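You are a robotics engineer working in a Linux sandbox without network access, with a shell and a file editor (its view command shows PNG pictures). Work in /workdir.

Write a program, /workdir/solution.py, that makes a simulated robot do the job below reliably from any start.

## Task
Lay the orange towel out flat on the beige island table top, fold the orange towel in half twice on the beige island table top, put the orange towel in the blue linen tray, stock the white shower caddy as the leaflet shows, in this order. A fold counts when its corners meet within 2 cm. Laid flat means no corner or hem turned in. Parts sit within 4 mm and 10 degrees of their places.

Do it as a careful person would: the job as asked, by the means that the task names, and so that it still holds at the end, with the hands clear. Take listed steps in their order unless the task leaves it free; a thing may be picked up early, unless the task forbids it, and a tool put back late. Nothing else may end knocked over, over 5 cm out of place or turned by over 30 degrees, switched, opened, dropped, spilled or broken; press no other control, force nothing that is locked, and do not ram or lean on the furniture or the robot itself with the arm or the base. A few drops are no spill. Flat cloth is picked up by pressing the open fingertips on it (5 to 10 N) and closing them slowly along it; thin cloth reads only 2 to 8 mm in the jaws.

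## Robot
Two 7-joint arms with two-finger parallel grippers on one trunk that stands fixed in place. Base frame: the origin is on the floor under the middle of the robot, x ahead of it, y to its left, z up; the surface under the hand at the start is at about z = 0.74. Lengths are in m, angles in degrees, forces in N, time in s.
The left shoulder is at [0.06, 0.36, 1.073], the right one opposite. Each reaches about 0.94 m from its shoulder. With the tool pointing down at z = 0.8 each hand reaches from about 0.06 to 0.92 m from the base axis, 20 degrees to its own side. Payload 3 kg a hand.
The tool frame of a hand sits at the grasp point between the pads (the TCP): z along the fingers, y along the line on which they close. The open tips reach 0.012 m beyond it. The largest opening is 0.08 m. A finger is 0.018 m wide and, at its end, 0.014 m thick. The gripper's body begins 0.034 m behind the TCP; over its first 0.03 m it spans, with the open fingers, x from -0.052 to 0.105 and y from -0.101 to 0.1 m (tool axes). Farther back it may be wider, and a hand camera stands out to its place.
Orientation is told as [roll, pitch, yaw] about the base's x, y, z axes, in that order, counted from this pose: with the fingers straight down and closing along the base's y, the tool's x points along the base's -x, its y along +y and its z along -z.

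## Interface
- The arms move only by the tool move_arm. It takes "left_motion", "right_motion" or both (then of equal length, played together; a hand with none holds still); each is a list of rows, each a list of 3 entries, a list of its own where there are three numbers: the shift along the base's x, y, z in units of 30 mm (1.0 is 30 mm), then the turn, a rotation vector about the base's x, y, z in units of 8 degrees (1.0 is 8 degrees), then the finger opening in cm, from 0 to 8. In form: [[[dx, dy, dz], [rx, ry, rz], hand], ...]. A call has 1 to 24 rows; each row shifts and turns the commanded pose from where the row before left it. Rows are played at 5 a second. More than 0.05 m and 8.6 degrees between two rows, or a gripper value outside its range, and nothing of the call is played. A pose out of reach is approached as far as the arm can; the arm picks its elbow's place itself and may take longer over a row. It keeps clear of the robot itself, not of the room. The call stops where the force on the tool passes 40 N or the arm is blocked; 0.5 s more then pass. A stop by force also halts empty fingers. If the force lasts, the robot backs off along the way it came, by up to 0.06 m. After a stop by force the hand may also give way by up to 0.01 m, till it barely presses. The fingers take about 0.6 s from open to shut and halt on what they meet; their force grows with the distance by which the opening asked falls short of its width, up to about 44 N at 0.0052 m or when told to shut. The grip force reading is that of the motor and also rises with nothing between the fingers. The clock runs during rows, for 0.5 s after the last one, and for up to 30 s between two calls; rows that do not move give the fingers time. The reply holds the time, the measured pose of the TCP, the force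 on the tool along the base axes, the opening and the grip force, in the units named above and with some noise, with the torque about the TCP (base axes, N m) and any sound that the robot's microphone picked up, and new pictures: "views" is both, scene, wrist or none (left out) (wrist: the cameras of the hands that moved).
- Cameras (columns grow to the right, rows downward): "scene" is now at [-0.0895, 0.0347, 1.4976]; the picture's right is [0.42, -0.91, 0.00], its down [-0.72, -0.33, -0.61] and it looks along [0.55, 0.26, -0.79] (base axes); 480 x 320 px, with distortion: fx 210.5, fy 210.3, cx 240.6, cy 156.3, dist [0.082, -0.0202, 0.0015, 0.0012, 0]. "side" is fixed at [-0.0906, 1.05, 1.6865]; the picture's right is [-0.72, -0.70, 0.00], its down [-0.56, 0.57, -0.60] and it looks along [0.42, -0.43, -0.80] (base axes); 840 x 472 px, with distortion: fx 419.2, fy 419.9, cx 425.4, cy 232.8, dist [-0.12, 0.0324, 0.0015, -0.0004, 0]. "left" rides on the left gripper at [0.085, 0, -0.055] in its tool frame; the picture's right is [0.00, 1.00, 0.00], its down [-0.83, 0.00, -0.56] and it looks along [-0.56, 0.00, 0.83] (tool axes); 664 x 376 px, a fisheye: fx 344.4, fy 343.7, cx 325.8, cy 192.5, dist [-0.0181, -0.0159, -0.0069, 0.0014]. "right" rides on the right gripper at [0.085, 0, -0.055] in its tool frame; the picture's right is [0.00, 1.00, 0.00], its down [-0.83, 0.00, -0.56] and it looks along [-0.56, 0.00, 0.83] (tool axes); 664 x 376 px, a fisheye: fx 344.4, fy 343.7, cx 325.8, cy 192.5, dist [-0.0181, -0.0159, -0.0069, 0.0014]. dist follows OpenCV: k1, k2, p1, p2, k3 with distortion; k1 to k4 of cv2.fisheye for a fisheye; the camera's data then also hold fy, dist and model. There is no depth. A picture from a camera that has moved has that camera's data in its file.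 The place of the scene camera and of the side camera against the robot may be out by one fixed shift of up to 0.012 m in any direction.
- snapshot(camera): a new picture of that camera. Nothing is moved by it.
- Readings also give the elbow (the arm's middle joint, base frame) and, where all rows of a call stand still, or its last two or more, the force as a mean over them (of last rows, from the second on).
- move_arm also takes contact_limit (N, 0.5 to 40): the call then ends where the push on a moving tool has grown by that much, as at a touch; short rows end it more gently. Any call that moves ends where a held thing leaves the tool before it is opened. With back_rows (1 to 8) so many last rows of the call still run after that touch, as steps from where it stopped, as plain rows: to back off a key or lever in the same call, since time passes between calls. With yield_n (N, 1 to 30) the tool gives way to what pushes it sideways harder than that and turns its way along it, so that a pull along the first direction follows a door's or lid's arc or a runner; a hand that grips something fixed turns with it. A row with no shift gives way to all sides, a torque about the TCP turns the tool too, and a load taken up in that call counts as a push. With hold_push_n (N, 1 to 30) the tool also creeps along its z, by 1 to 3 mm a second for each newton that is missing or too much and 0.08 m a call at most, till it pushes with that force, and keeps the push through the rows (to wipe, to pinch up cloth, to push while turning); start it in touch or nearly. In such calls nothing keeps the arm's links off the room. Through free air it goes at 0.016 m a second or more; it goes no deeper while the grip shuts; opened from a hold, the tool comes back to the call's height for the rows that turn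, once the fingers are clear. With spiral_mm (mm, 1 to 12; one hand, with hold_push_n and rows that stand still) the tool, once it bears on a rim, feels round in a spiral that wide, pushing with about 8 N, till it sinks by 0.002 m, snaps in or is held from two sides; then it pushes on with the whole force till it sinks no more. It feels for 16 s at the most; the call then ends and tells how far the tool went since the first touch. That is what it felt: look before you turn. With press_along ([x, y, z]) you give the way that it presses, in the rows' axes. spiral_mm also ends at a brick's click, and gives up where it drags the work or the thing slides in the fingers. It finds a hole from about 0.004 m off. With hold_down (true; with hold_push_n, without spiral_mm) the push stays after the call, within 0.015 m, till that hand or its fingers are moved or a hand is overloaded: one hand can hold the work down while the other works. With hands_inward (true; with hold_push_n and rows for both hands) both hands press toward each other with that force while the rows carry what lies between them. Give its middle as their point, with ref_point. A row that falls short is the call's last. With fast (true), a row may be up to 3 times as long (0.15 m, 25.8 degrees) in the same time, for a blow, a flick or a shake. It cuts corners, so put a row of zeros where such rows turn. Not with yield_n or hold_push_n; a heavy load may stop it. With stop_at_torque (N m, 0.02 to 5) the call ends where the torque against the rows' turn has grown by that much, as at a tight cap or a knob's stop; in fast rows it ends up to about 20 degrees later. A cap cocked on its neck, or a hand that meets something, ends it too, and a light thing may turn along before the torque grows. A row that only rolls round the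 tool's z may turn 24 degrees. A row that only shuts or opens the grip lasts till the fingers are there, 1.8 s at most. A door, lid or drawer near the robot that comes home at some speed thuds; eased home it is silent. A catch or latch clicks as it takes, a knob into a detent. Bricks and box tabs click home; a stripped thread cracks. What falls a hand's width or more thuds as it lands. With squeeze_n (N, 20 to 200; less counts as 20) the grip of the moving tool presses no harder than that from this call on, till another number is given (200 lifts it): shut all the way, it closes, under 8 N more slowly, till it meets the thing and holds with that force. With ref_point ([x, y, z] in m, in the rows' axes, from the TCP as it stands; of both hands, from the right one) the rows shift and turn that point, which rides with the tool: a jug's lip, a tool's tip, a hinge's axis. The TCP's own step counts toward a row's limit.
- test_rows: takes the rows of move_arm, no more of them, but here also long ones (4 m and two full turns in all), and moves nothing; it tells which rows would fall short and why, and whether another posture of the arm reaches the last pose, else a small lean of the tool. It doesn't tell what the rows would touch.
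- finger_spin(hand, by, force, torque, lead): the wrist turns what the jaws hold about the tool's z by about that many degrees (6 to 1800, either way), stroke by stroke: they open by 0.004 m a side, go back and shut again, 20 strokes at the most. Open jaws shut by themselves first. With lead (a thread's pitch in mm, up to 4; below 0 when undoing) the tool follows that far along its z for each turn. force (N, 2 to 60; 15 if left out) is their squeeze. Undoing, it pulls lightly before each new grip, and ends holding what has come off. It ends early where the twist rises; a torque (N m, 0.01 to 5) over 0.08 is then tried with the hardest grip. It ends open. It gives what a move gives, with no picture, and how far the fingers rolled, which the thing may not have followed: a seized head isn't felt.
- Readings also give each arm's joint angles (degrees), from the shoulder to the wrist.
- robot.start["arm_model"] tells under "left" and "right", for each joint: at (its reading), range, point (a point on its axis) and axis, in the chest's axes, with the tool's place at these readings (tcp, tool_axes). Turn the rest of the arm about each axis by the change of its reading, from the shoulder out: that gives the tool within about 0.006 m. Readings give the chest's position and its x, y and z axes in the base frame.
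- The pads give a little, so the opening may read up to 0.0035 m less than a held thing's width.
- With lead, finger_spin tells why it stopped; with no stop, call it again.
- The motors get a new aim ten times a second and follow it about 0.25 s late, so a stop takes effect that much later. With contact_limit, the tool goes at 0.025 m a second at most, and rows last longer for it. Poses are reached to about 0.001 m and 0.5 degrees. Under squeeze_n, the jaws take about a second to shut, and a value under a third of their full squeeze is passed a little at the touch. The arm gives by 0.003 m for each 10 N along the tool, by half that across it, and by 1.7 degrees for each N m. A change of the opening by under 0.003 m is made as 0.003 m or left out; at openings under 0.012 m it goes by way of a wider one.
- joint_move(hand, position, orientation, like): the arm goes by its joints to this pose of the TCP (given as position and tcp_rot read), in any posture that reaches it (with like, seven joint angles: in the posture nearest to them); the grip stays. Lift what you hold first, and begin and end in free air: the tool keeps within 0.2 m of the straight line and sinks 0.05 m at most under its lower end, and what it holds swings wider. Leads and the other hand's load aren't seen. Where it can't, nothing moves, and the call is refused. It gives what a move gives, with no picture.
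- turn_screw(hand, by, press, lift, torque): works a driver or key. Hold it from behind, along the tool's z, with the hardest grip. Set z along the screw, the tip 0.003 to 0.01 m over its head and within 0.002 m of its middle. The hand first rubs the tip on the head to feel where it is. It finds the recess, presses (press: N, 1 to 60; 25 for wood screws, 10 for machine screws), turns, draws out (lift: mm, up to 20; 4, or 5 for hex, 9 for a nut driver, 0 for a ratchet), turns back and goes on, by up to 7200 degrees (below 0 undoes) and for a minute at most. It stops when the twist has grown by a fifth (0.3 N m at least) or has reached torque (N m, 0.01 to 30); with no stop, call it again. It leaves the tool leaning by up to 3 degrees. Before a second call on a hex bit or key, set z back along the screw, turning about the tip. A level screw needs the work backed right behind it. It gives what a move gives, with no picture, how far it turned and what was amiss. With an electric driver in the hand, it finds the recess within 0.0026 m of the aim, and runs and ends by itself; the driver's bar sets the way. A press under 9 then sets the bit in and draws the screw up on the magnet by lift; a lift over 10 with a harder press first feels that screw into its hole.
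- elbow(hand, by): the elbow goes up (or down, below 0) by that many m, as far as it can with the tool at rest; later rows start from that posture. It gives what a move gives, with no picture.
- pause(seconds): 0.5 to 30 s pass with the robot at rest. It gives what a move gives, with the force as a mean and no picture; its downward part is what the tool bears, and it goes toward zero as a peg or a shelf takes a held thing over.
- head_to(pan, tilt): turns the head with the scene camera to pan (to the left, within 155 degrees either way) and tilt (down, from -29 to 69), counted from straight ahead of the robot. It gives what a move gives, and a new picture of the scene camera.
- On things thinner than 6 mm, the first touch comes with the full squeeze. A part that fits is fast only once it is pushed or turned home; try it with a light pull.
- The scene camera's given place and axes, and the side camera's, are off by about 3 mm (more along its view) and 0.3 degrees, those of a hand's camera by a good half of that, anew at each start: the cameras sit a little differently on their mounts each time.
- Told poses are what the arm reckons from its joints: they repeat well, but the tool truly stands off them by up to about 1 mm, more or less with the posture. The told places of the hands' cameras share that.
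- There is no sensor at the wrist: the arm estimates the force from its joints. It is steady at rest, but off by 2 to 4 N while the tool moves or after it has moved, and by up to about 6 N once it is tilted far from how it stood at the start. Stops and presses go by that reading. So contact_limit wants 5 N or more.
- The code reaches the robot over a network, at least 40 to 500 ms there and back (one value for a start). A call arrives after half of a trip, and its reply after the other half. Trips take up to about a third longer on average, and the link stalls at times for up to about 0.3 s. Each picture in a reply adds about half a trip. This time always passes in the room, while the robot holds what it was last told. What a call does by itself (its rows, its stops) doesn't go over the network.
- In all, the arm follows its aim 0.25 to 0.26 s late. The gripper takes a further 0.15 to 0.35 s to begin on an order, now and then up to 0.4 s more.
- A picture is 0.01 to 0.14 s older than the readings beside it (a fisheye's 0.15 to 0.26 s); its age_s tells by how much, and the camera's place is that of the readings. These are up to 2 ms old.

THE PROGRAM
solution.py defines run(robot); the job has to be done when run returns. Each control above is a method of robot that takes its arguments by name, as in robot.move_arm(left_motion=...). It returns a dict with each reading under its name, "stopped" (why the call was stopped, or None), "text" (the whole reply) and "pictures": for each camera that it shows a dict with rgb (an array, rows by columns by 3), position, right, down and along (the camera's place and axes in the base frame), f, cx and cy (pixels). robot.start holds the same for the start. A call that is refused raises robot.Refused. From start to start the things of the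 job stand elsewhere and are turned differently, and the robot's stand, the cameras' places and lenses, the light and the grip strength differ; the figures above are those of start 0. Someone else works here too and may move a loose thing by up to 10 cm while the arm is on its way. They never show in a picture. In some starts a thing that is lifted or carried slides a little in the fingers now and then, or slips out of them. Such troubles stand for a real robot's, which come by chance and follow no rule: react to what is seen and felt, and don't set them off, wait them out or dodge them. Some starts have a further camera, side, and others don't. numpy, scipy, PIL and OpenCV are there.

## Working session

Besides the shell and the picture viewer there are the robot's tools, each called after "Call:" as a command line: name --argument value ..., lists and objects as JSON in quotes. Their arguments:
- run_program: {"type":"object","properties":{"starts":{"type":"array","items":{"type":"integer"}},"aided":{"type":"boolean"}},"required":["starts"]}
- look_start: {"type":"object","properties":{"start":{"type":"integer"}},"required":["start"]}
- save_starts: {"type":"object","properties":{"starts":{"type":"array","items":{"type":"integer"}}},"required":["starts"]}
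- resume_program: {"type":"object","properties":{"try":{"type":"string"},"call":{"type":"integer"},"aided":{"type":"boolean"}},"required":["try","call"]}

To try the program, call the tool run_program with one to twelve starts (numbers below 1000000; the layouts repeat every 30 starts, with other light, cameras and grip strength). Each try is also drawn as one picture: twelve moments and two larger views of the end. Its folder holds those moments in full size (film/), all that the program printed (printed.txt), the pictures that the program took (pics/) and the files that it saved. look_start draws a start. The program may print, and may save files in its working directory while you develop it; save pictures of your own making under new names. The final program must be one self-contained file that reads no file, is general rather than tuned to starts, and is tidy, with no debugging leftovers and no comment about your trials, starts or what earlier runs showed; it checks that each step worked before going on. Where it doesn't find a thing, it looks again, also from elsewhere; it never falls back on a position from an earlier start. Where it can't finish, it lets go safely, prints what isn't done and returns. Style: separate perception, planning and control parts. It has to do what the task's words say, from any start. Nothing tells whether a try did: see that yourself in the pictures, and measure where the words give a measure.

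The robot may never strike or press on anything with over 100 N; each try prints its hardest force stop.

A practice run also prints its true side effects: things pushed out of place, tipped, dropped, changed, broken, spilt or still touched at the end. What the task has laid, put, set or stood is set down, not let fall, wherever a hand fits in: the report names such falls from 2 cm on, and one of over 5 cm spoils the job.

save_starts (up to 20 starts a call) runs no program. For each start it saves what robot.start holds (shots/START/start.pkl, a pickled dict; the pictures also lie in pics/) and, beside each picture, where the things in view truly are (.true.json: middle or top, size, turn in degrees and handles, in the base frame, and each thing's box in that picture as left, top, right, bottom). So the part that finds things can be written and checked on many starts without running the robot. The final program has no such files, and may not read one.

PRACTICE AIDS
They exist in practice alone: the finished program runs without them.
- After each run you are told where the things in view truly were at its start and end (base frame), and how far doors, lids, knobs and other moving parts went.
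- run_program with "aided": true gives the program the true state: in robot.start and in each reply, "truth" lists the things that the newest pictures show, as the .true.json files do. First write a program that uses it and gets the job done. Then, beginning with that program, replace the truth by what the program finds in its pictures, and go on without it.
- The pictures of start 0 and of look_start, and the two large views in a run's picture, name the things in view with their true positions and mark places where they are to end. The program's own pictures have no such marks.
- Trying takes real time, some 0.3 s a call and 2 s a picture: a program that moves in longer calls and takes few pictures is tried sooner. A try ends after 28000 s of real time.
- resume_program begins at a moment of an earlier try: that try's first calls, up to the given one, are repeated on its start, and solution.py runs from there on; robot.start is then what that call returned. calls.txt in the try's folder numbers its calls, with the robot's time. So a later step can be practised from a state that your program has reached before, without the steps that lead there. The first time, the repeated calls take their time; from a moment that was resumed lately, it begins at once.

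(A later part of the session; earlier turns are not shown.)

```bash
cd /workdir; cat src/e_towel.py
```

```text
class TowelWork:
    """Laying the towel flat, folding it and putting it in the tray."""

    LAYER = 0.004
    GRIP_ASIDE = -0.025  # the folded stack is held nearer to its open side, so that its corners are held too
    TRAIL_SKEW = -6  # held off its middle, it trails askew by this much
    PINCHES = {1: (0.055, 8), 2: (0.051, 18)}  # by layers: the opening and the push in N
    GENTLE = (0.048, 5)  # takes only the top layer of several

    def __init__(self, arms, table):
        self.arms, self.table, self.spot = arms, table, table.spot

    def do(self):
        """Lay the towel flat, fold it twice and put it in the tray; where a step fails, begin again."""
        for attempt in range(7):
            sheet = self.lay_flat(folded=attempt > 0)
            try:
                half = self.turn_quarter(self.fold(sheet, layers=1, aside=0.0))
                return self.put_in_tray(self.fold(half, layers=2, aside=-0.015))
            except Trouble as trouble:
                print(f"Beginning again with the towel: {trouble}")
        raise Trouble("the towel could not be folded and put in the tray")

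    # ---- Small skills --------------------------------------------------------------------------------

    def look(self, near, distance=0.48, z=TABLE_Z + 0.004):
        """The towel's outline from above, by the hand that gets the steeper view."""
        arms = self.arms
        for hand in INWARD:
            if arms.is_wound(hand):
                arms.unwind(hand, self.table.rest(hand))
        for _ in range(3):
            poses = {hand: viewpoint(hand, at_height(near, z), 90 * side, distance) for hand, side in INWARD.items()}
            handicap = {LEFT: float(near[1] < self.table.lane - 0.12), RIGHT: 0.1}
            hand = min(poses, key=lambda either: INWARD[either] * poses[either][1][1, 2] + handicap[either])
            if norm((arms.place(OTHER[hand]) - poses[hand][0])[:2]) < 0.25:
                arms.travel({OTHER[hand]: self.table.rest(OTHER[hand])}, grip=OPEN, within=0.1)
            arms.travel({hand: poses[hand], OTHER[hand]: self.table.rest(OTHER[hand])}, grip=OPEN, within=0.1)
            outline = Outline(arms.look(hand), "orange", z)
            if not outline.hidden.any() or norm((outline.middle - near)[:2]) < 0.04:
                break
            near = outline.middle
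        return outline

    def find(self):
        """The towel's outline, wherever on the table it lies."""
        for near in (self.spot(0.24, 0.02, 0), self.table.tray.middle, self.spot(0.2, 0.3, 0), self.spot(0.5, -0.1, 0)):
            try:
                return self.look(near)
            except Trouble as trouble:
                print(f"Looking for the towel elsewhere: {trouble}")
        raise Trouble("the towel is not to be seen")

    def pinch(self, poses, layers=1, gently=False):
        """Press the open fingertips on the cloth and close them along it, till they hold all its layers."""
        arms, hands, (opening, push) = self.arms, list(poses), self.GENTLE if gently else self.PINCHES[layers]
        poses = {hand: (at_height(place, self.pressing_height(layers)), rotation) for hand, (place, rotation) in poses.items()}
        arms.travel({hand: raised(pose, 0.06) for hand, pose in poses.items()}, height=0.88, grip=opening, within=0.012)
        for attempt in range(3):
            arms.move({hand: raised(pose, 0.025) for hand, pose in poses.items()}, grip=opening, within=0.015)
            arms.move(poses, contact_limit=12)
            jolted = arms.fingers(hands, [opening] * (2 + layers) + [SHUT] * 2, hold_push_n=push + 3 * attempt)
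            if not jolted and self.has_layers(hands, layers, 0.0012 if layers == 1 else 0.0004 + 0.0007 * attempt):
                return
            arms.fingers(hands, [SHUT, opening, opening], hold_push_n=push)
            opening += 0.003
        arms.move({hand: raised(arms.pose(hand), 0.05) for hand in hands})
        raise Trouble("the fingers did not get hold of the cloth")

    def pressing_height(self, layers):
        return TABLE_Z + 0.0135 + layers * 0.0046

    def has_layers(self, hands, layers, slack):
        """Whether the hands hold cloth, the right one all layers; under the left one a crease joins them."""
        return all(self.arms.opening(hand) > (layers if hand == RIGHT else 1) * self.LAYER - max(slack, 0.0012 * (hand == LEFT))
                   for hand in hands)

    def check_layers(self, hands, layers):
        if not self.has_layers(hands, layers, 0.0018):
            raise Trouble("a layer of the towel slipped out of the fingers")

    def pinch_corner(self, hand, corner, gently=False):
        """Pinch a corner, turned from its bisector as far as it takes to keep clear of the other hand."""
        for change in (0, 20, -20, 40, -40):
            grasp = corner_grasp(hand, corner, change)
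            if self.arms.reaches(hand, [raised(grasp, height) for height in (0.16, 0.13, 0.1, 0.07, 0.04, 0.01)]):
                return self.pinch({hand: grasp}, gently=gently)
        raise Trouble(f"the {hand} hand cannot get at the corner")

    def release(self, hands, openings=(0.04,)):
        self.arms.fingers(hands, openings)
        self.arms.move({hand: raised(self.arms.pose(hand), 0.08) for hand in hands}, within=0.05)

    def stretch(self, goal, expected):
        """Move the hands apart till the cloth is taut, doubting a stop short of the expected distance; returns the distance."""
        for _ in range(2):
            self.arms.move(goal, contact_limit=5, within=0.05)
            if self.arms.gap() > expected:
                break
        return self.arms.gap()

    def slide(self, start, end, yaw, turn_by=0.0, layers=1):
        """Press the open fingertips on the cloth and take it along over the table."""
        arms = self.arms
        start, end = (at_height(place, self.pressing_height(layers)) for place in (start, end))
        hand = min(INWARD, key=lambda either: strain(either, (end, tool())) + 0.01 * (either == RIGHT))
        yaw = min(yaw, yaw - 180, yaw + 180, key=lambda either: abs(either + turn_by / 2 - middle_yaw(hand, end)))
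        first = (start, tool(yaw) if turn_by else pressing(hand, end, yaw, 0)[1])
        arms.travel({hand: raised(first, 0.06), OTHER[hand]: self.table.rest(OTHER[hand])}, height=0.88, grip=OPEN)
        arms.follow(hand, raised(first, 0.012), first)
        arms.fingers([hand], [OPEN] * 3, hold_push_n=7)
        arms.follow(hand, (at_height(end, arms.place(hand)[2]), turn(turn_by * Z) @ first[1]), step=0.01, hold_push_n=7)
        arms.follow(hand, raised(arms.pose(hand), 0.08), within=0.05)

    def gather(self):
        """Lay whatever cloth the hands hold down in the lane, and let go."""
        arms = self.arms
        hands = [hand for hand in INWARD if arms.holds(hand)][:1 if arms.gap() < 0.19 else 2]
        for hand in INWARD:
            if hand not in hands:
                arms.fingers([hand], [OPEN])
                arms.unwind(hand, self.table.rest(hand))
        if any(arms.place(hand)[2] > TABLE_Z + 0.04 for hand in hands):
            def goal(ahead, z):
                middle = self.spot(ahead, 0, z)
                return apart(middle, 0.2) if len(hands) == 2 else {hands[0]: eased(hands[0], middle, 90 * INWARD[hands[0]])}

            arms.move({hand: raised(arms.pose(hand), max(0.0, 1.0 - arms.place(hand)[2])) for hand in hands},
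                      goal(0.25, 1.25), goal(0.3, 1.15), goal(0.12, 0.80), within=0.1)
        if hands:
            self.release(hands)

    # ---- Laying it flat ------------------------------------------------------------------------------

    def lay_flat(self, folded):
        """Draw the towel up over the table's edge by a short hem till it lies flat; returns its rectangle.

        A hem that is held by the face away from the robot cannot be drawn.  The towel is then trailed
        toward the robot, which lays out the other hem, clean and ready to be taken.
        """
        outline = None
        for attempt in range(14):
            try:
                if not outline:
                    self.gather()
                    outline = self.find()
                sheet, near_hem = flat_sheet(outline), short_hem(outline, 0, self.table)
                if sheet:
                    return sheet
                if near_hem and outline.area > 0.8 * TOWEL_LENGTH * TOWEL_WIDTH:
                    splay = self.take_corners(near_hem, -45)
                else:
                    splay = self.take_short_hem(self.take_diagonal(self.take_hold(outline, folded and attempt == 0)))
                if min(splay) < 0:
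                    splay = self.take_corners(self.lay_toward_robot(splay), 45)
                self.draw_over_edge(splay)
                outline = self.pull_in()
            except Trouble as trouble:
                print(f"Laying the towel flat, once more: {trouble}")
                outline = None
        raise Trouble("the towel could not be laid flat")

    def take_hold(self, outline, folded):
        """Pinch the towel by a corner with one hand; returns that hand."""
        top = folded and top_corner(outline, self.table)
        holder, corner = (RIGHT, top) if top else first_hold(outline, self.table)
        self.arms.travel({OTHER[holder]: self.table.rest(OTHER[holder])})
        self.pinch_corner(holder, corner, gently=bool(top))
        return holder

    def take_diagonal(self, holder):
        """Pass the towel from hand to hand by its lowest corner, till they hold a diagonal; returns its length."""
        arms = self.arms
        for _ in range(4):
            length = self.take_lowest_corner(holder)
            arms.move({hand: raised(arms.pose(hand), 0.04 if hand == holder else 0.12) for hand in INWARD}, within=0.1)
            if length > 0.48:
                return length
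            if arms.gap() > 0.17:
                arms.move(apart(self.spot(0.16, -0.05 * INWARD[holder], 1.27), 0.2), within=0.05)
            arms.fingers([holder], [OPEN] * 2)
            arms.follow(holder, (arms.place(holder) - Y * INWARD[holder] * 0.06, arms.pose(holder)[1]), self.table.rest(holder), within=0.1)
            holder = OTHER[holder]
        raise Trouble("the towel does not come to hang by a corner")

    def take_lowest_corner(self, holder):
        """Trail the hanging towel's end on the table and pinch it; returns how far down it hung."""
        arms, spot, taker, away = self.arms, self.spot, OTHER[holder], -INWARD[holder]
        yaw, aside = -90 * away, min(-0.015 - 0.095 * away, SHOULDERS[LEFT][1] - self.table.lane)
        if arms.place(holder)[2] < 1.0:
            arms.follow(holder, raised(arms.pose(holder), 0.06))
        arms.move({holder: eased(holder, spot(0.2, -0.03, max(1.0, arms.place(holder)[2])), lean_and_yaw(holder, arms.pose(holder))[1]),
                   taker: arms.pose(taker)},
                  {holder: eased(holder, spot(0.16, aside, 1.33), yaw), taker: viewpoint(taker, spot(0.16, aside, 0.92), -yaw, 0.42, 75)},
                  within=0.06)
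        arms.wait(holder, 4)
        length = hanging_length(arms.look(taker), arms.place(holder))
        held = spot(0.16, aside + (0.16 + 0.38 * length) * away, TABLE_Z + max(0.12, length - 0.18))
        arms.follow(holder, eased(holder, spot(0.16, aside, TABLE_Z + length + 0.03), yaw), eased(holder, held, yaw), step=0.03)
        view = arms.look_from(taker, viewpoint(taker, spot(0.16, aside + 0.06 * away, TABLE_Z), -yaw, 0.31, 20))
        tails = [corner for corner in Outline(view, "orange", TABLE_Z + 0.005).corners()
                 if (held - corner.tip)[1] * away > 0.08 and self.table.is_free(corner.tip)]
        if not tails:
            raise Trouble("the trailing corner does not show")
        self.pinch_corner(taker, min(tails, key=lambda corner: corner.tip[1] * away + 0.0008 * corner.flaw))
        return length

    def flap_side(self):
        return 1

    def take_short_hem(self, length):
        """Lay the stretched diagonal down with the corner next to the right hand's on top, and take that one.

        Returns by how much the hands are to be turned to the robot.
        """
        arms, spot = self.arms, self.spot

        def diagonal(ahead, z, size, aside=-0.27, yaw=90):
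            end = spot(ahead, aside, z)
            return {RIGHT: eased(RIGHT, end, yaw), LEFT: eased(LEFT, end + turn(20 * X) @ Y * size, -90)}

        arms.move(diagonal(0.30, 1.03, length - 0.08, -0.25))
        size = self.stretch(diagonal(0.30, 1.02, length + 0.06, -0.32), 0.49) - 0.02
        if size < 0.45:
            raise Trouble("the hands do not hold the two ends of a diagonal")
        side = self.flap_side()
        base = 0.25 + 0.02 * side
        arms.move(diagonal(base + 0.12 * side, 0.97 + 0.05 * (side < 0), size), diagonal(base + 0.11 * side, 0.92, size),
                  diagonal(base + 0.01 * side, 0.81, size), diagonal(base - 0.12 * side, 0.80, size, yaw=90 - 30 * side),
                  step=0.03, within=0.05)
        held = arms.place(RIGHT)
        arms.follow(LEFT, eased(LEFT, spot(base - 0.15 * side, 0.18, 0.90), -90), eased(LEFT, spot(base - 0.17 * side, 0.15, 0.84), -90))
        self.release([LEFT], [0.06])
        view = arms.look_from(LEFT, viewpoint(LEFT, spot(base, -0.05, TABLE_Z), -90, 0.34, 20), grip=OPEN)
        flaps = [corner for corner in Outline(view, "orange", TABLE_Z + 0.004).corners() if self.table.is_free(corner.tip)
                 and (corner.tip - held)[0] * side > 0.07 and abs(norm((corner.tip - held)[:2]) - 0.25) < 0.055]
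        if not flaps:
            raise Trouble("the corner next to the held one does not show")
        self.pinch_corner(LEFT, max(flaps, key=lambda corner: corner.tip[0] * side - 0.002 * corner.flaw))
        arms.move({LEFT: raised(arms.pose(LEFT), 0.05), RIGHT: (held + Z * 0.05, turn(12 * X) @ arms.pose(RIGHT)[1])},
                  apart(spot(0.22, -0.14, 0.95), 0.22, 25 * side), apart(spot(0.2, -0.09, 1.1), 0.19, 30 * side), within=0.05)
        return 45 * side, 0

    def take_corners(self, hem, splay):
        arms = self.arms
        self.pinch({hand: corner_grasp(hand, corner) for hand, corner in hem.items()})
        arms.move({hand: raised(arms.pose(hand), 0.05) for hand in hem},
                  apart(self.spot(0.18, 0, 1.0), arms.gap() - 0.02, splay), within=0.05)
        return splay, splay

    def hang(self, splay):
        """Let the towel hang from the hem between the hands, and pull that hem taut; returns the hands' distance."""
        self.arms.move(apart(self.spot(0.18, 0, 1.27), 0.19, splay), within=0.05)
        self.arms.wait(LEFT, 3)
        gap = self.stretch(apart(self.spot(0.18, 0, 1.27), 0.32, splay), 0.2) - 0.006
        if gap > 0.29:
            raise Trouble("the hands do not hold the two ends of a short hem")
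        return gap

    def lay_toward_robot(self, splay):
        """Trail the free hem over the table, so that it lies straight and in reach of both hands; returns its corners."""
        splay = np.maximum(splay, -30)
        gap = self.hang(splay)
        self.arms.move(apart(self.spot(0.42, 0, 1.23), gap, splay), within=0.1)
        self.arms.move(*(apart(self.spot(ahead, 0, z), gap, splay) for ahead, z in
                         ((0.34, 1.185), (0.12, 1.12), (0.04, 1.0), (0.03, 0.88), (0.06, 0.79))), step=0.03, within=0.05)
        self.release(list(INWARD))
        hem = short_hem(self.look(self.spot(0.16, 0, 0)), 180, self.table)
        if not hem:
            raise Trouble("the far hem does not lie straight")
        return hem

    def draw_over_edge(self, splay):
        """Hang the towel before the table and draw it up over the front edge, which smooths it."""
        arms, spot, gap = self.arms, self.spot, self.hang(splay)
        arms.move(apart(spot(-0.04, 0, 1.27), gap, splay), step=0.03)
        arms.wait(LEFT, 3)
        farthest = max(ahead for ahead in np.arange(0.2, 0.44, 0.01)
                       if all(pose[1][2, 2] < -0.99 for pose in apart(spot(ahead, 0, 0.765), gap, splay).values()))
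        arc = [spot(radius * np.cos(np.radians(angle)), 0, TABLE_Z + radius * np.sin(np.radians(angle)))
               for angle, radius in ((95, 0.32), (70, 0.29), (45, 0.28), (22, 0.28))]
        arms.move(*(apart(middle, gap, splay) for middle in (*arc, spot(farthest - 0.03, 0, 0.78), spot(farthest, 0, 0.76))), step=0.03)
        arms.fingers(list(INWARD), [SHUT] * 2, hold_push_n=4)
        arms.move({hand: (arms.place(hand) - Y * side * 0.004, arms.pose(hand)[1]) for hand, side in INWARD.items()},
                  grip=0.055, step=0.002, hold_push_n=4)
        self.release(list(INWARD), [0.055])

    def pull_in(self):
        """Slide the towel on till none of it hangs over the front edge; returns its outline."""
        edge, lane = self.table.edge, self.table.lane
        reach = max(x for x in np.arange(0.4, 1.0, 0.01) for hand in INWARD
                    if not strain(hand, (np.array([x, lane, 0.755]), tool(0, -20))))
        for _ in range(4):
            outline = self.look(self.spot(0.24, 0, 0))
            far = np.percentile(outline.points[:, 0], 88)
            if outline.points[:, 0].min() > edge or far > edge + TOWEL_LENGTH + 0.03:
                break
            shift = max(0.012, edge + TOWEL_LENGTH + 0.012 - far)
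            x = min(far - 0.05, reach - shift)
            across = outline.points[np.abs(outline.points[:, 0] - x) < 0.02, 1]
            self.slide(np.array([x, (across.min() + across.max()) / 2, 0]), np.array([x + shift, lane, 0]), 0)
        return outline

    # ---- Folding it ----------------------------------------------------------------------------------

    def fold(self, sheet, layers, aside):
        """Pinch up the middle line, let both halves hang before the table and draw them up over its edge."""
        arms, spot, hands = self.arms, self.spot, list(INWARD)
        half, gap = sheet.size[0] / 2, max(0.178, sheet.size[1] - 0.056)
        middle = sheet.middle
        self.pinch(along_crease(at_height(middle, 0.76), gap, yaw=sheet.yaw), layers)
        gap = arms.gap() - 0.001
        top, low, pitch = TABLE_Z + half + 0.04, 0.828, 50

        def crease(ahead, z, angle):
            return along_crease(spot(ahead, aside, z), gap, angle)

        arms.move(along_crease(at_height(middle, 0.85), gap, yaw=sheet.yaw), crease(middle[0] - self.table.edge, top, 0),
                  crease(0.07, top, 30), step=0.03)
        self.check_layers(hands, layers)
        arms.move(crease(-0.03, top, pitch), crease(-0.03, low + 0.01, pitch), step=0.035)
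        arms.move(*(crease(ahead, low, pitch) for ahead in np.linspace(0.015, half + 0.02, 4)), step=0.02)
        self.check_layers(hands, layers)
        arms.move(crease(half + 0.06, 0.785, 20), crease(half + 0.085, 0.768 + 0.004 * layers, 10), step=0.03)
        arms.fingers(hands, [0.03])
        ahead = half + (0.125 if layers == 1 else 0.085)
        arms.move(crease(ahead, 0.775 + 0.004 * layers, 10), crease(ahead, 0.86, 10), step=0.02, within=0.05)
        size = (half + 0.0125 * (layers - 1), sheet.size[1] + 0.003)
        return self.measure(spot(half / 2 + 0.085, aside, 0), size, 2 * layers)

    def turn_quarter(self, sheet):
        """Turn the once folded towel so that its hems point to the tray."""
        place = self.spot(0.24, 0.02, 0)
        self.slide(sheet.middle, place, sheet.yaw - 90, 96 - sheet.yaw, layers=2)
        return self.measure(place, (TOWEL_WIDTH - 0.005, TOWEL_LENGTH / 2 + 0.002), layers=2)

    def measure(self, near, size, layers, slack=0.008):
        outline = self.look(near, 0.38, TABLE_Z + self.LAYER * (layers / 2 + 0.5))
        sheet = folded_sheet(outline, np.array(size), slack, 0.0125 if layers == 2 else 0.025)
        if layers == 4 and not 0.0062 < overhang(outline.view, sheet) < 0.0147:
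            raise Trouble("the four corners lie too far apart")
        return sheet

    # ---- Putting it away -----------------------------------------------------------------------------

    def put_in_tray(self, stack):
        """Take the stack by the end at which its corners meet, and trail it into the tray lengthwise."""
        arms, place = self.arms, stack.middle + Y * 0.06
        self.slide(stack.middle, place, 90, layers=4)
        arms.travel({LEFT: self.table.rest(LEFT)})
        tray = survey_table(arms, [self.table.tray.middle[:2]]).tray
        toe, outward = self.take_end(self.measure(place, stack.size, layers=4))
        width, way = arms.opening(RIGHT), tray.yaw + self.TRAIL_SKEW

        def in_tray(ahead, z, opening=width):
            return by_toe(at_height(tray.middle + toward(way) * ahead + toward(way + 90) * self.GRIP_ASIDE, z), way, 0, opening)

        arms.follow(RIGHT, *(by_toe(at_height(toe - toward(outward) * back, z), outward, 18, width)
                             for back, z in ((0, 0.79), (0.02, 0.87), (0.02, 0.95), (0, 1.0))), step=0.025, within=0.05)
        arms.follow(RIGHT, in_tray(-0.13, 1.0), step=0.03)
        arms.wait(RIGHT, 3)
        self.check_layers([RIGHT], 3.5)
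        arms.follow(RIGHT, *(in_tray(ahead, z) for ahead, z in ((-0.13, 0.96), (-0.12, 0.935), (-0.06, 0.89), (0.0, 0.83),
                                                               (0.035, 0.79), (0.05, 0.767))), step=0.015)
        openings = np.linspace(0.02, OPEN, 7)  # the rear fingertip stands still, so that the end unrolls
        arms.grip_along(RIGHT, [in_tray(0.05, 0.767, opening) for opening in openings], list(openings))
        self.release([RIGHT], [OPEN])
        stack = self.measure(tray.middle, stack.size[::-1], layers=6, slack=0.012)
        if Solid(tray.middle, (*TRAY_SIZE / 2, 1), tray.rotation).distance(stack.corners).max() > 0:
            raise Trouble("the towel hangs over the tray's rim")

    def take_end(self, stack):
        """Hold the stack down with one fingertip and sweep its end up against it with the other; returns where and which way."""
        arms = self.arms
        toe = at_height(stack.middle + stack.rotation @ (self.GRIP_ASIDE, 0.068 - stack.size[1] / 2, 0), TABLE_Z + 0.017)
        outward = stack.yaw - 90
        first = by_toe(toe, outward, 10, OPEN)
        arms.travel({LEFT: self.table.rest(LEFT)})
        arms.travel({RIGHT: raised(first, 0.05)}, height=0.88, grip=OPEN, within=0.012)
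        arms.follow(RIGHT, raised(first, 0.015))
        arms.follow(RIGHT, first, contact_limit=12)
        arms.fingers([RIGHT], [OPEN] * 4, hold_push_n=10)
        toe = toe + arms.place(RIGHT) - first[0]
        for _ in range(4):
            openings = [*np.arange(0.018, arms.opening(RIGHT) - 0.002, 0.00443)[::-1], 0.018]
            sweep = [by_toe(toe, outward, np.interp(opening, (0.035, OPEN), (18, 10)), opening) for opening in openings]
            if not arms.grip_along(RIGHT, sweep + sweep[-1:], [*openings[:-1], SHUT, SHUT], hold_push_n=10):
                break
        if arms.opening(RIGHT) > 0.025 or not self.has_layers([RIGHT], 4, 0.0022):
            raise Trouble("the fingers did not get hold of all the layers")
        return toe, outward
```

```bash
cd /workdir; cat src/c_plan.py src/d_arms.py; cat dev/x7.py; grep -H FLAP runs/076*/printed.txt | head -50
```

```text
# ======================================================================================================
# Planning
# ======================================================================================================

SHOULDERS = {LEFT: np.array([0.06, 0.36, 1.073]), RIGHT: np.array([0.06, -0.36, 1.073])}
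INWARD = {LEFT: -1, RIGHT: 1}
OTHER = {LEFT: RIGHT, RIGHT: LEFT}
SHORTEST_SPAN, LONGEST_SPAN = 0.245, 0.70
MOST_TWIST = 152.0
SIGHT_ANGLE = 23.0


# ---- What the arms can reach -------------------------------------------------------------------------

def span(hand, pose):
    """The distance from the shoulder to the wrist that a pose asks for."""
    along = pose[1][:, 2]
    back = SHOULDERS[hand] - (pose[0] - 0.207 * along)
    return np.hypot(back @ along, norm(np.cross(back, along)) - 0.088)


def wrist_bend(hand, pose):
    """The angle of the sixth joint that a pose asks for while the elbow stands upright."""
    along = pose[1][:, 2]
    back = pose[0] - 0.207 * along - SHOULDERS[hand]
    outward = unit(back * (1, 1, 0))
    slope = np.arctan2(along[2], along @ outward)
    ahead, up = back @ outward + 0.088 * np.sin(slope), back[2] - 0.088 * np.cos(slope)
    length = np.hypot(ahead, up)
    forearm = np.arctan2(up, ahead) - np.arccos(np.clip((0.393 ** 2 - 0.327 ** 2 + length ** 2) / (0.786 * length), -1, 1))
    return np.degrees(forearm - slope) - 12


def middle_yaw(hand, place):
    """The yaw at which the last joint stands in the middle of its range."""
    return heading(place - SHOULDERS[hand]) + 45 * INWARD[hand]


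def lean_and_yaw(hand, pose):
    """A pose's rotation as a lean (a rotation vector) after a yaw that the wrist reaches without a full turn."""
    along = pose[1][:, 2]
    lean = unit(np.cross(-Z, along)) * np.degrees(np.arccos(np.clip(-along[2], -1, 1)))
    middle = middle_yaw(hand, pose[0])
    return lean, middle + wrap(heading(-(turn(-lean) @ pose[1])[:, 0]) - middle)


def strain(hand, pose):
    """By how many m the pose stretches or cramps the arm too much; 0 if it is in easy reach."""
    length = span(hand, pose)
    return max(0.0, length - LONGEST_SPAN, SHORTEST_SPAN - length)


def twist(hand, pose):
    return abs(lean_and_yaw(hand, pose)[1] - middle_yaw(hand, pose[0]))


def eased(hand, place, yaw):
    """The pose at a place that leans least, away from the shoulder or toward it, and is in easy reach."""
    middle = middle_yaw(hand, place)
    upright = tool(middle + np.clip(wrap(yaw - middle), -MOST_TWIST, MOST_TWIST))
    axis = unit(np.cross(-Z, place - SHOULDERS[hand]))
    poses = ((place, turn(axis * lean) @ upright) for lean in sorted(range(-50, 61, 2), key=abs))
    return min(poses, key=lambda pose: strain(hand, pose))


def pressing(hand, place, yaw, freedom=45):
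    """A pose in reach with both fingertips level, as near as can be to upright at that yaw."""
    def cost(option):
        pose = place, tool(yaw + option[0], option[1])
        return abs(option[0]) / 30 + abs(option[1]) / 15 + 300 * strain(hand, pose) + max(0, twist(hand, pose) - MOST_TWIST)

    change, pitch = min(itertools.product(range(-freedom, freedom + 1, 15), range(-25, 41, 5)), key=cost)
    return place, tool(yaw + change, pitch)


def apart(middle, gap, splay=0.0):
    """Poses of both hands at the ends of a line along y, facing each other and turned by splay to the robot."""
    return {hand: eased(hand, middle - Y * side * gap / 2, side * (90 + angle))
            for (hand, side), angle in zip(INWARD.items(), np.broadcast_to(splay, 2))}


def along_crease(middle, gap, pitch=0.0, yaw=0.0):
    """Poses of both hands on a crease, their fingers pitched toward the robot as far as both arms allow."""
    line = toward(yaw + 90)

    def poses(option):
        return {hand: (middle - line * side * gap / 2, turn(line * option[0]) @ tool(yaw + 90 * side, -lean))
                for (hand, side), lean in zip(INWARD.items(), option[1:])}

    def cost(option):
        return abs(option[0] - pitch) + 0.7 * sum(option[1:]) + 3000 * sum(strain(*each) for each in poses(option).items())

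    return poses(min(itertools.product(np.arange(-20, 56, 5), (3, 9, 15), (3, 9, 15)), key=cost))


def viewpoint(hand, target, yaw, distance, slant=0.0):
    """A pose whose camera has the target in the clear part of its picture, seen as steeply as reach allows."""
    def pose(angle):
        rotation = tool(yaw, SIGHT_ANGLE - angle)
        return target - rotation @ (turn(-SIGHT_ANGLE * Y) @ Z * distance + CAMERA_PLACE), rotation

    return min(map(pose, np.arange(slant, slant + 45, 3)), key=lambda either: strain(hand, either))


def rows_between(hand, start, end, count):
    """So many poses from after start up to end; the wrist goes the way round that it can."""
    (lean0, yaw0), (lean1, yaw1) = lean_and_yaw(hand, start), lean_and_yaw(hand, end)
    return [(start[0] + (end[0] - start[0]) * share, turn(lean0 + (lean1 - lean0) * share) @ tool(yaw0 + (yaw1 - yaw0) * share))
            for share in np.arange(1, count + 1) / count]


def rows_needed(hand, start, end, step, angle_step):
    """How many rows it takes to keep each within the step and the angle step."""
    poses = [start, *rows_between(hand, start, end, 6)]
    angle = 6 * max(norm(turn_between(a[1], b[1])) for a, b in zip(poses, poses[1:]))
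    return max(1, int(np.ceil(max(norm(end[0] - start[0]) / step, angle / angle_step))))


class Table:
    """Where the work goes on: the front edge, the tray, and the free lane for the towel to the tray's left."""

    def __init__(self, edge, tray):
        self.edge, self.tray = edge, tray
        self.lane = tray.corners[:, 1].max() + TOWEL_WIDTH / 2 + 0.028

    def spot(self, ahead, aside, z):
        """The point so far beyond the front edge and to the left of the lane's middle."""
        return np.array([self.edge + ahead, self.lane + aside, z])

    def is_free(self, place):
        """Whether the fingers can press down there: on the table beside the tray, or well inside the tray."""
        in_tray = Solid(self.tray.middle, (*TRAY_SIZE / 2, 1), self.tray.rotation).distance(place) < -0.06
        return in_tray or place[0] > self.edge - 0.008 and place[1] > self.lane - 0.165

    def rest(self, hand):
        """A pose that keeps the hand out of the lane and out of the other camera's way."""
        return eased(hand, self.spot(0.14, -0.33 * INWARD[hand], 1.02), 45 * INWARD[hand])


# ---- The towel ---------------------------------------------------------------------------------------

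def corner_grasp(hand, corner, change=0.0):
    """The pose that pinches up a ridge along a corner's bisector, or turned from it by so much."""
    place = at_height(corner.tip + toward(corner.inward) * 0.034, TABLE_Z + 0.015)
    return pressing(hand, place, corner.inward + change, 0 if change else 45)


def by_toe(toe, outward, pitch, opening):
    """The pose that closes along that heading, leaning toward it, with the rear fingertip's inner edge at the toe."""
    lean = turn(np.cross(Z, toward(outward)) * pitch)
    return toe + lean @ (toward(outward) * opening / 2 + Z * 0.012), lean @ tool(outward + 90)


def first_hold(outline, table):
    """The hand and the place by which to pick the towel up: the cleanest corner in reach, or else its middle."""
    for corner in (*outline.corners(), Corner(outline.heart() - X * 0.034, 0.0, np.inf)):
        for hand in sorted(INWARD, key=lambda either: INWARD[either] * (corner.tip[1] - table.lane + 0.08)):
            if table.is_free(corner.tip) and not strain(hand, corner_grasp(hand, corner)):
                return hand, corner
    raise Trouble("no part of the towel is in reach")


def top_corner(outline, table):
    """The corner of a folded towel's top layer, which lies a little inside its near right corner; or None."""
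    corners = [corner for corner in outline.corners() if abs(corner.inward - 45) < 30 and table.is_free(corner.tip)]
    corner = min(corners, key=lambda each: each.tip[0] + each.tip[1], default=None)
    return corner and corner._replace(tip=corner.tip + turn(corner.inward * Z) @ (0.022, -0.007, 0))


def flat_sheet(outline):
    """The outline's rectangle if it has the towel's full size, with straight sides and no corner turned in."""
    try:
        sheet = Rectangle(outline)
    except Trouble:
        return None
    full = np.abs(sheet.size - (TOWEL_LENGTH, TOWEL_WIDTH - 0.005)).max() < 0.012
    tips = [corner.tip for corner in outline.corners() if corner.flaw < 33]
    pointed = all(any(norm(tip - place) < 0.016 for tip in tips) for place in sheet.corners)
    return sheet if full and pointed and sheet.bulge < 0.017 else None


def folded_sheet(outline, size, slack, rounding):
    """The outline's rectangle; it has the given size and full corners only if the layers lie true on each other."""
    sheet = Rectangle(outline)
    if (sheet.size - size).max() > slack or (size - sheet.size).max() > 0.025 or sheet.bulge > 0.012 + slack:
        raise Trouble(f"the layers do not meet: the towel measures {np.round(sheet.extent, 3)} m")
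    if sheet.corner_gaps.max() > rounding:
        raise Trouble("the layers do not meet at a corner")
    return sheet


def short_hem(outline, inward, table):
    """Two clean corners, by hand, that end a short hem from which the cloth lies toward that heading."""
    corners = [corner for corner in outline.corners() if corner.flaw < 35 and table.is_free(corner.tip)]
    for left, right in itertools.permutations(corners, 2):
        hem = {LEFT: left, RIGHT: right}
        line = left.tip - right.tip
        if 0.23 < norm(line) < 0.315 and abs(heading(line) - 90) < 30 and all(
                abs(wrap(corner.inward - heading(toward(inward) + Y * INWARD[hand]))) < 35
                and not strain(hand, corner_grasp(hand, corner))
                for hand, corner in hem.items()):
            return hem
    return None


# ======================================================================================================
# Control
# ======================================================================================================

OPEN, SHUT = 0.08, 0.0
EASY_POSTURES = {LEFT: [0, 0, 0, 110, 0, 70, 0], RIGHT: [45, 10, 0, 110, 0, 60, 0]}


class Arms:
    """The robot's two arms, driven by poses."""

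    def __init__(self, robot):
        self.robot, self.reading = robot, robot.start
        self.grips = {hand: OPEN if self.opening(hand) > 0.02 else SHUT for hand in INWARD}
        self.mounts = {hand: np.zeros(6) for hand in INWARD}
        self.tones = dict.fromkeys(INWARD)

    def pose(self, hand):
        roll, pitch, yaw = self.reading[hand + "_tcp_rot"]
        return np.array(self.reading[hand + "_position"], float), tool(yaw, pitch, roll)

    def place(self, hand):
        return self.pose(hand)[0]

    def gap(self):
        return norm(self.place(LEFT) - self.place(RIGHT))

    def opening(self, hand):
        return self.reading[hand + "_opening"]

    def holds(self, hand):
        return self.grips[hand] == SHUT and self.opening(hand) > 0.002

    def is_wound(self, hand):
        """Whether the elbow has drifted far to a side, or the wrist has flipped."""
        angles = self.reading[hand + "_joint angles"]
        return abs(angles[2]) > 45 or abs(angles[4]) > 135

    def _call(self, control, **arguments):
        try:
            return getattr(self.robot, control)(**arguments)
        except self.robot.Refused as refusal:
            raise Trouble(f"{control} was refused: {refusal}") from refusal

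    def _rows(self, hand, poses, grips):
        return [[((b[0] - a[0]) / 0.03).tolist(), (turn_between(a[1], b[1]) / 8).tolist(), float(grip) * 100]
                for a, b, grip in zip([self.pose(hand), *poses], poses, grips)]

    def _play(self, paths, grips, **options):
        """Play the poses and openings of one or both hands; returns why they were stopped, or None."""
        holding = [hand for hand in INWARD if self.holds(hand) and not any(grips.get(hand, ()))]
        rows = {hand: self._rows(hand, path, grips[hand]) for hand, path in paths.items()}
        self.grips.update({hand: own[-1] for hand, own in grips.items()})
        for first in range(0, max(map(len, rows.values())), 24):
            self.reading = self._call("move_arm", **options,
                                      **{hand + "_motion": own[first:first + 24] for hand, own in rows.items()})
            if self.reading["stopped"]:
                break
        for hand in holding:
            if not self.holds(hand):
                raise Trouble(f"the {hand} hand lost what it held")
        return self.reading["stopped"]

    def move(self, *goals, step=0.045, grip=None, within=0.025, **options):
        """Go through the goals, each a dict of hands and poses.  Returns whether a contact limit ended it."""
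        hands = list(goals[0])
        paths = {hand: [self.pose(hand)] for hand in hands}
        for goal in goals:
            count = max(rows_needed(hand, paths[hand][-1], goal[hand], step, 8.2) for hand in hands)
            for hand in hands:
                paths[hand] += rows_between(hand, paths[hand][-1], goal[hand], count)
        stop = self._play({hand: path[1:] for hand, path in paths.items()},
                          {hand: [self.grips[hand] if grip is None else grip] * (len(path) - 1) for hand, path in paths.items()},
                          **options)
        if stop and "contact_limit" in options and "as was asked" in stop:
            return True
        if stop:
            raise Trouble(stop)
        for hand in hands:
            if norm(self.place(hand) - goals[-1][hand][0]) > within:
                raise Trouble(f"the {hand} hand fell short of its goal")
        return False

    def follow(self, hand, *poses, **options):
        return self.move(*({hand: pose} for pose in poses), **options)

    def fingers(self, hands, grips, **options):
        """Stand still for one row for each of the openings."""
        return self._play({hand: [self.pose(hand)] * len(grips) for hand in hands}, dict.fromkeys(hands, grips), **options)

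    def grip_along(self, hand, poses, grips, **options):
        """Play one row for each of the poses, each with its own opening."""
        return self._play({hand: poses}, {hand: grips}, **options)

    def wait(self, hand, rows):
        self.fingers([hand], [self.grips[hand]] * rows)

    def travel(self, goal, height=0.92, **options):
        """Go to the goal by way of a height at which the hands clear everything on the table."""
        def lifted(poses):
            return {hand: raised(pose, max(0.0, height - pose[0][2])) for hand, pose in poses.items()}

        start = {hand: self.pose(hand) for hand in goal}
        stops = [lifted(poses) for poses in (start, goal) if any(pose[0][2] < height - 0.005 for pose in poses.values())]
        self.move(*stops, goal, **options)

    def unwind(self, hand, pose, height=0.95):
        """Go to a pose in free air, bringing the elbow and the wrist back to an easy posture."""
        self.travel({hand: raised(self.pose(hand), max(0.0, height - self.place(hand)[2]))}, within=0.1)
        angles = Rotation.from_matrix(pose[1] @ tool()).as_euler("xyz", degrees=True)
        try:
            self.reading = self._call("joint_move", hand=hand, position=pose[0].tolist(), orientation=angles.tolist(),
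                                      like=EASY_POSTURES[hand])
        except Trouble:
            self.follow(hand, pose, within=0.1)

    def withdraw(self, poses):
        """Open the hands and take them clear of everything, as far as they will go."""
        for hand, pose in poses.items():
            try:
                self.fingers([hand], [OPEN] * 2)
                self.travel({hand: pose}, within=0.1)
            except Trouble as trouble:
                print(f"The {hand} hand did not get to its rest: {trouble}")

    def reaches(self, hand, poses):
        """Whether the arm would get through these poses from where it stands."""
        path = [self.pose(hand)]
        for pose in poses:
            path += rows_between(hand, path[-1], pose, rows_needed(hand, path[-1], pose, 1.0, 75.0))
        rows = self._rows(hand, path[1:25], itertools.repeat(self.grips[hand]))
        return "every row is in reach" in self._call("test_rows", **{hand + "_motion": rows})["text"]

    def look(self, hand):
        picture = self._call("snapshot", camera=hand)["pictures"][hand]
        view = View(picture, self.opening(hand), self.mounts[hand], self.tones[hand])
        self.tones[hand] = view.tone
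        return view

    def look_from(self, hand, pose, **options):
        self.travel({hand: pose}, within=0.1, **options)
        self.wait(hand, 1)
        return self.look(hand)


def survey_table(arms, near=()):
    """Find the tray and the table's front edge."""
    for ahead, aside in (*near, (0.52, -0.1), (0.5, 0.2), (0.55, -0.45), (0.7, -0.2)):
        target = np.array([ahead, aside, TRAY_RIM_Z])
        try:
            for _ in range(3):
                outline = Outline(arms.look_from(RIGHT, viewpoint(RIGHT, target, 90, 0.42), grip=OPEN), "blue", TRAY_RIM_Z)
                if norm(outline.middle - target) < 0.05 and not outline.hidden.any():
                    tray = Rectangle(outline)
                    if np.abs(tray.size - TRAY_SIZE).max() < 0.02:
                        return Table(front_edge(outline.view, tray), tray)
                target = outline.middle
        except Trouble as trouble:
            print(f"Looking again for the tray: {trouble}")
    raise Trouble("the linen tray was not found")


_look = TowelWork.look
def look(self, *a, **k):
    o = _look(self, *a, **k); rect(o); print('CORNERS', [(c.tip[:2].round(3).tolist(), round(c.inward), round(c.flaw)) for c in o.corners()]); return o
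TowelWork.look = look
_mv = Arms.move
def mv(self, *a, **k):
    if SPY[0].last['time'] > 380: raise RuntimeError('enough')
    return _mv(self, *a, **k)
Arms.move = mv
rng = np.random.default_rng(START)
def fs(self):
    SPY[0].tag='flap'
    self.arms.wait(RIGHT, 3); self.arms.look(RIGHT)
    c = np.array(SPY[0].truth['orange towel']['own_corners']); r = self.arms.place(RIGHT); l = self.arms.place(LEFT)
    i = norm(c - r).argmin(); p, q = sorted((c[(i+1)%4], c[(i+3)%4]), key=lambda x: norm(x - r))
    print('FLAP', (p - r).round(3), (q - l).round(3))
    SPY[0].tag='take_short_hem'
    return 1 if p[0] > r[0] else -1
TowelWork.flap_side = fs
_fh = first_hold; N=[0]
def first_hold(outline, table):
    N[0]+=1
    if N[0]==1 and START%30 not in (22,27):
        cs = outline.corners(); k = 1 + START % 3; outline.corners = lambda: cs[k:] + cs[:k]
    return _fh(outline, table)
def trial(robot):
    arms = Arms(robot); table = survey_table(arms); print(brief(table)); w = TowelWork(arms, table)
    while True:
        s = w.lay_flat(False); print('FLAT', SPY[0].last['time'])
        w.pinch_corner(LEFT, Corner(s.middle + (rng.uniform(-0.1,0.2), rng.uniform(-0.1,0.1), 0), rng.uniform(-150,-30), 0))
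        arms.follow(LEFT, raised(arms.pose(LEFT), 0.1))
```

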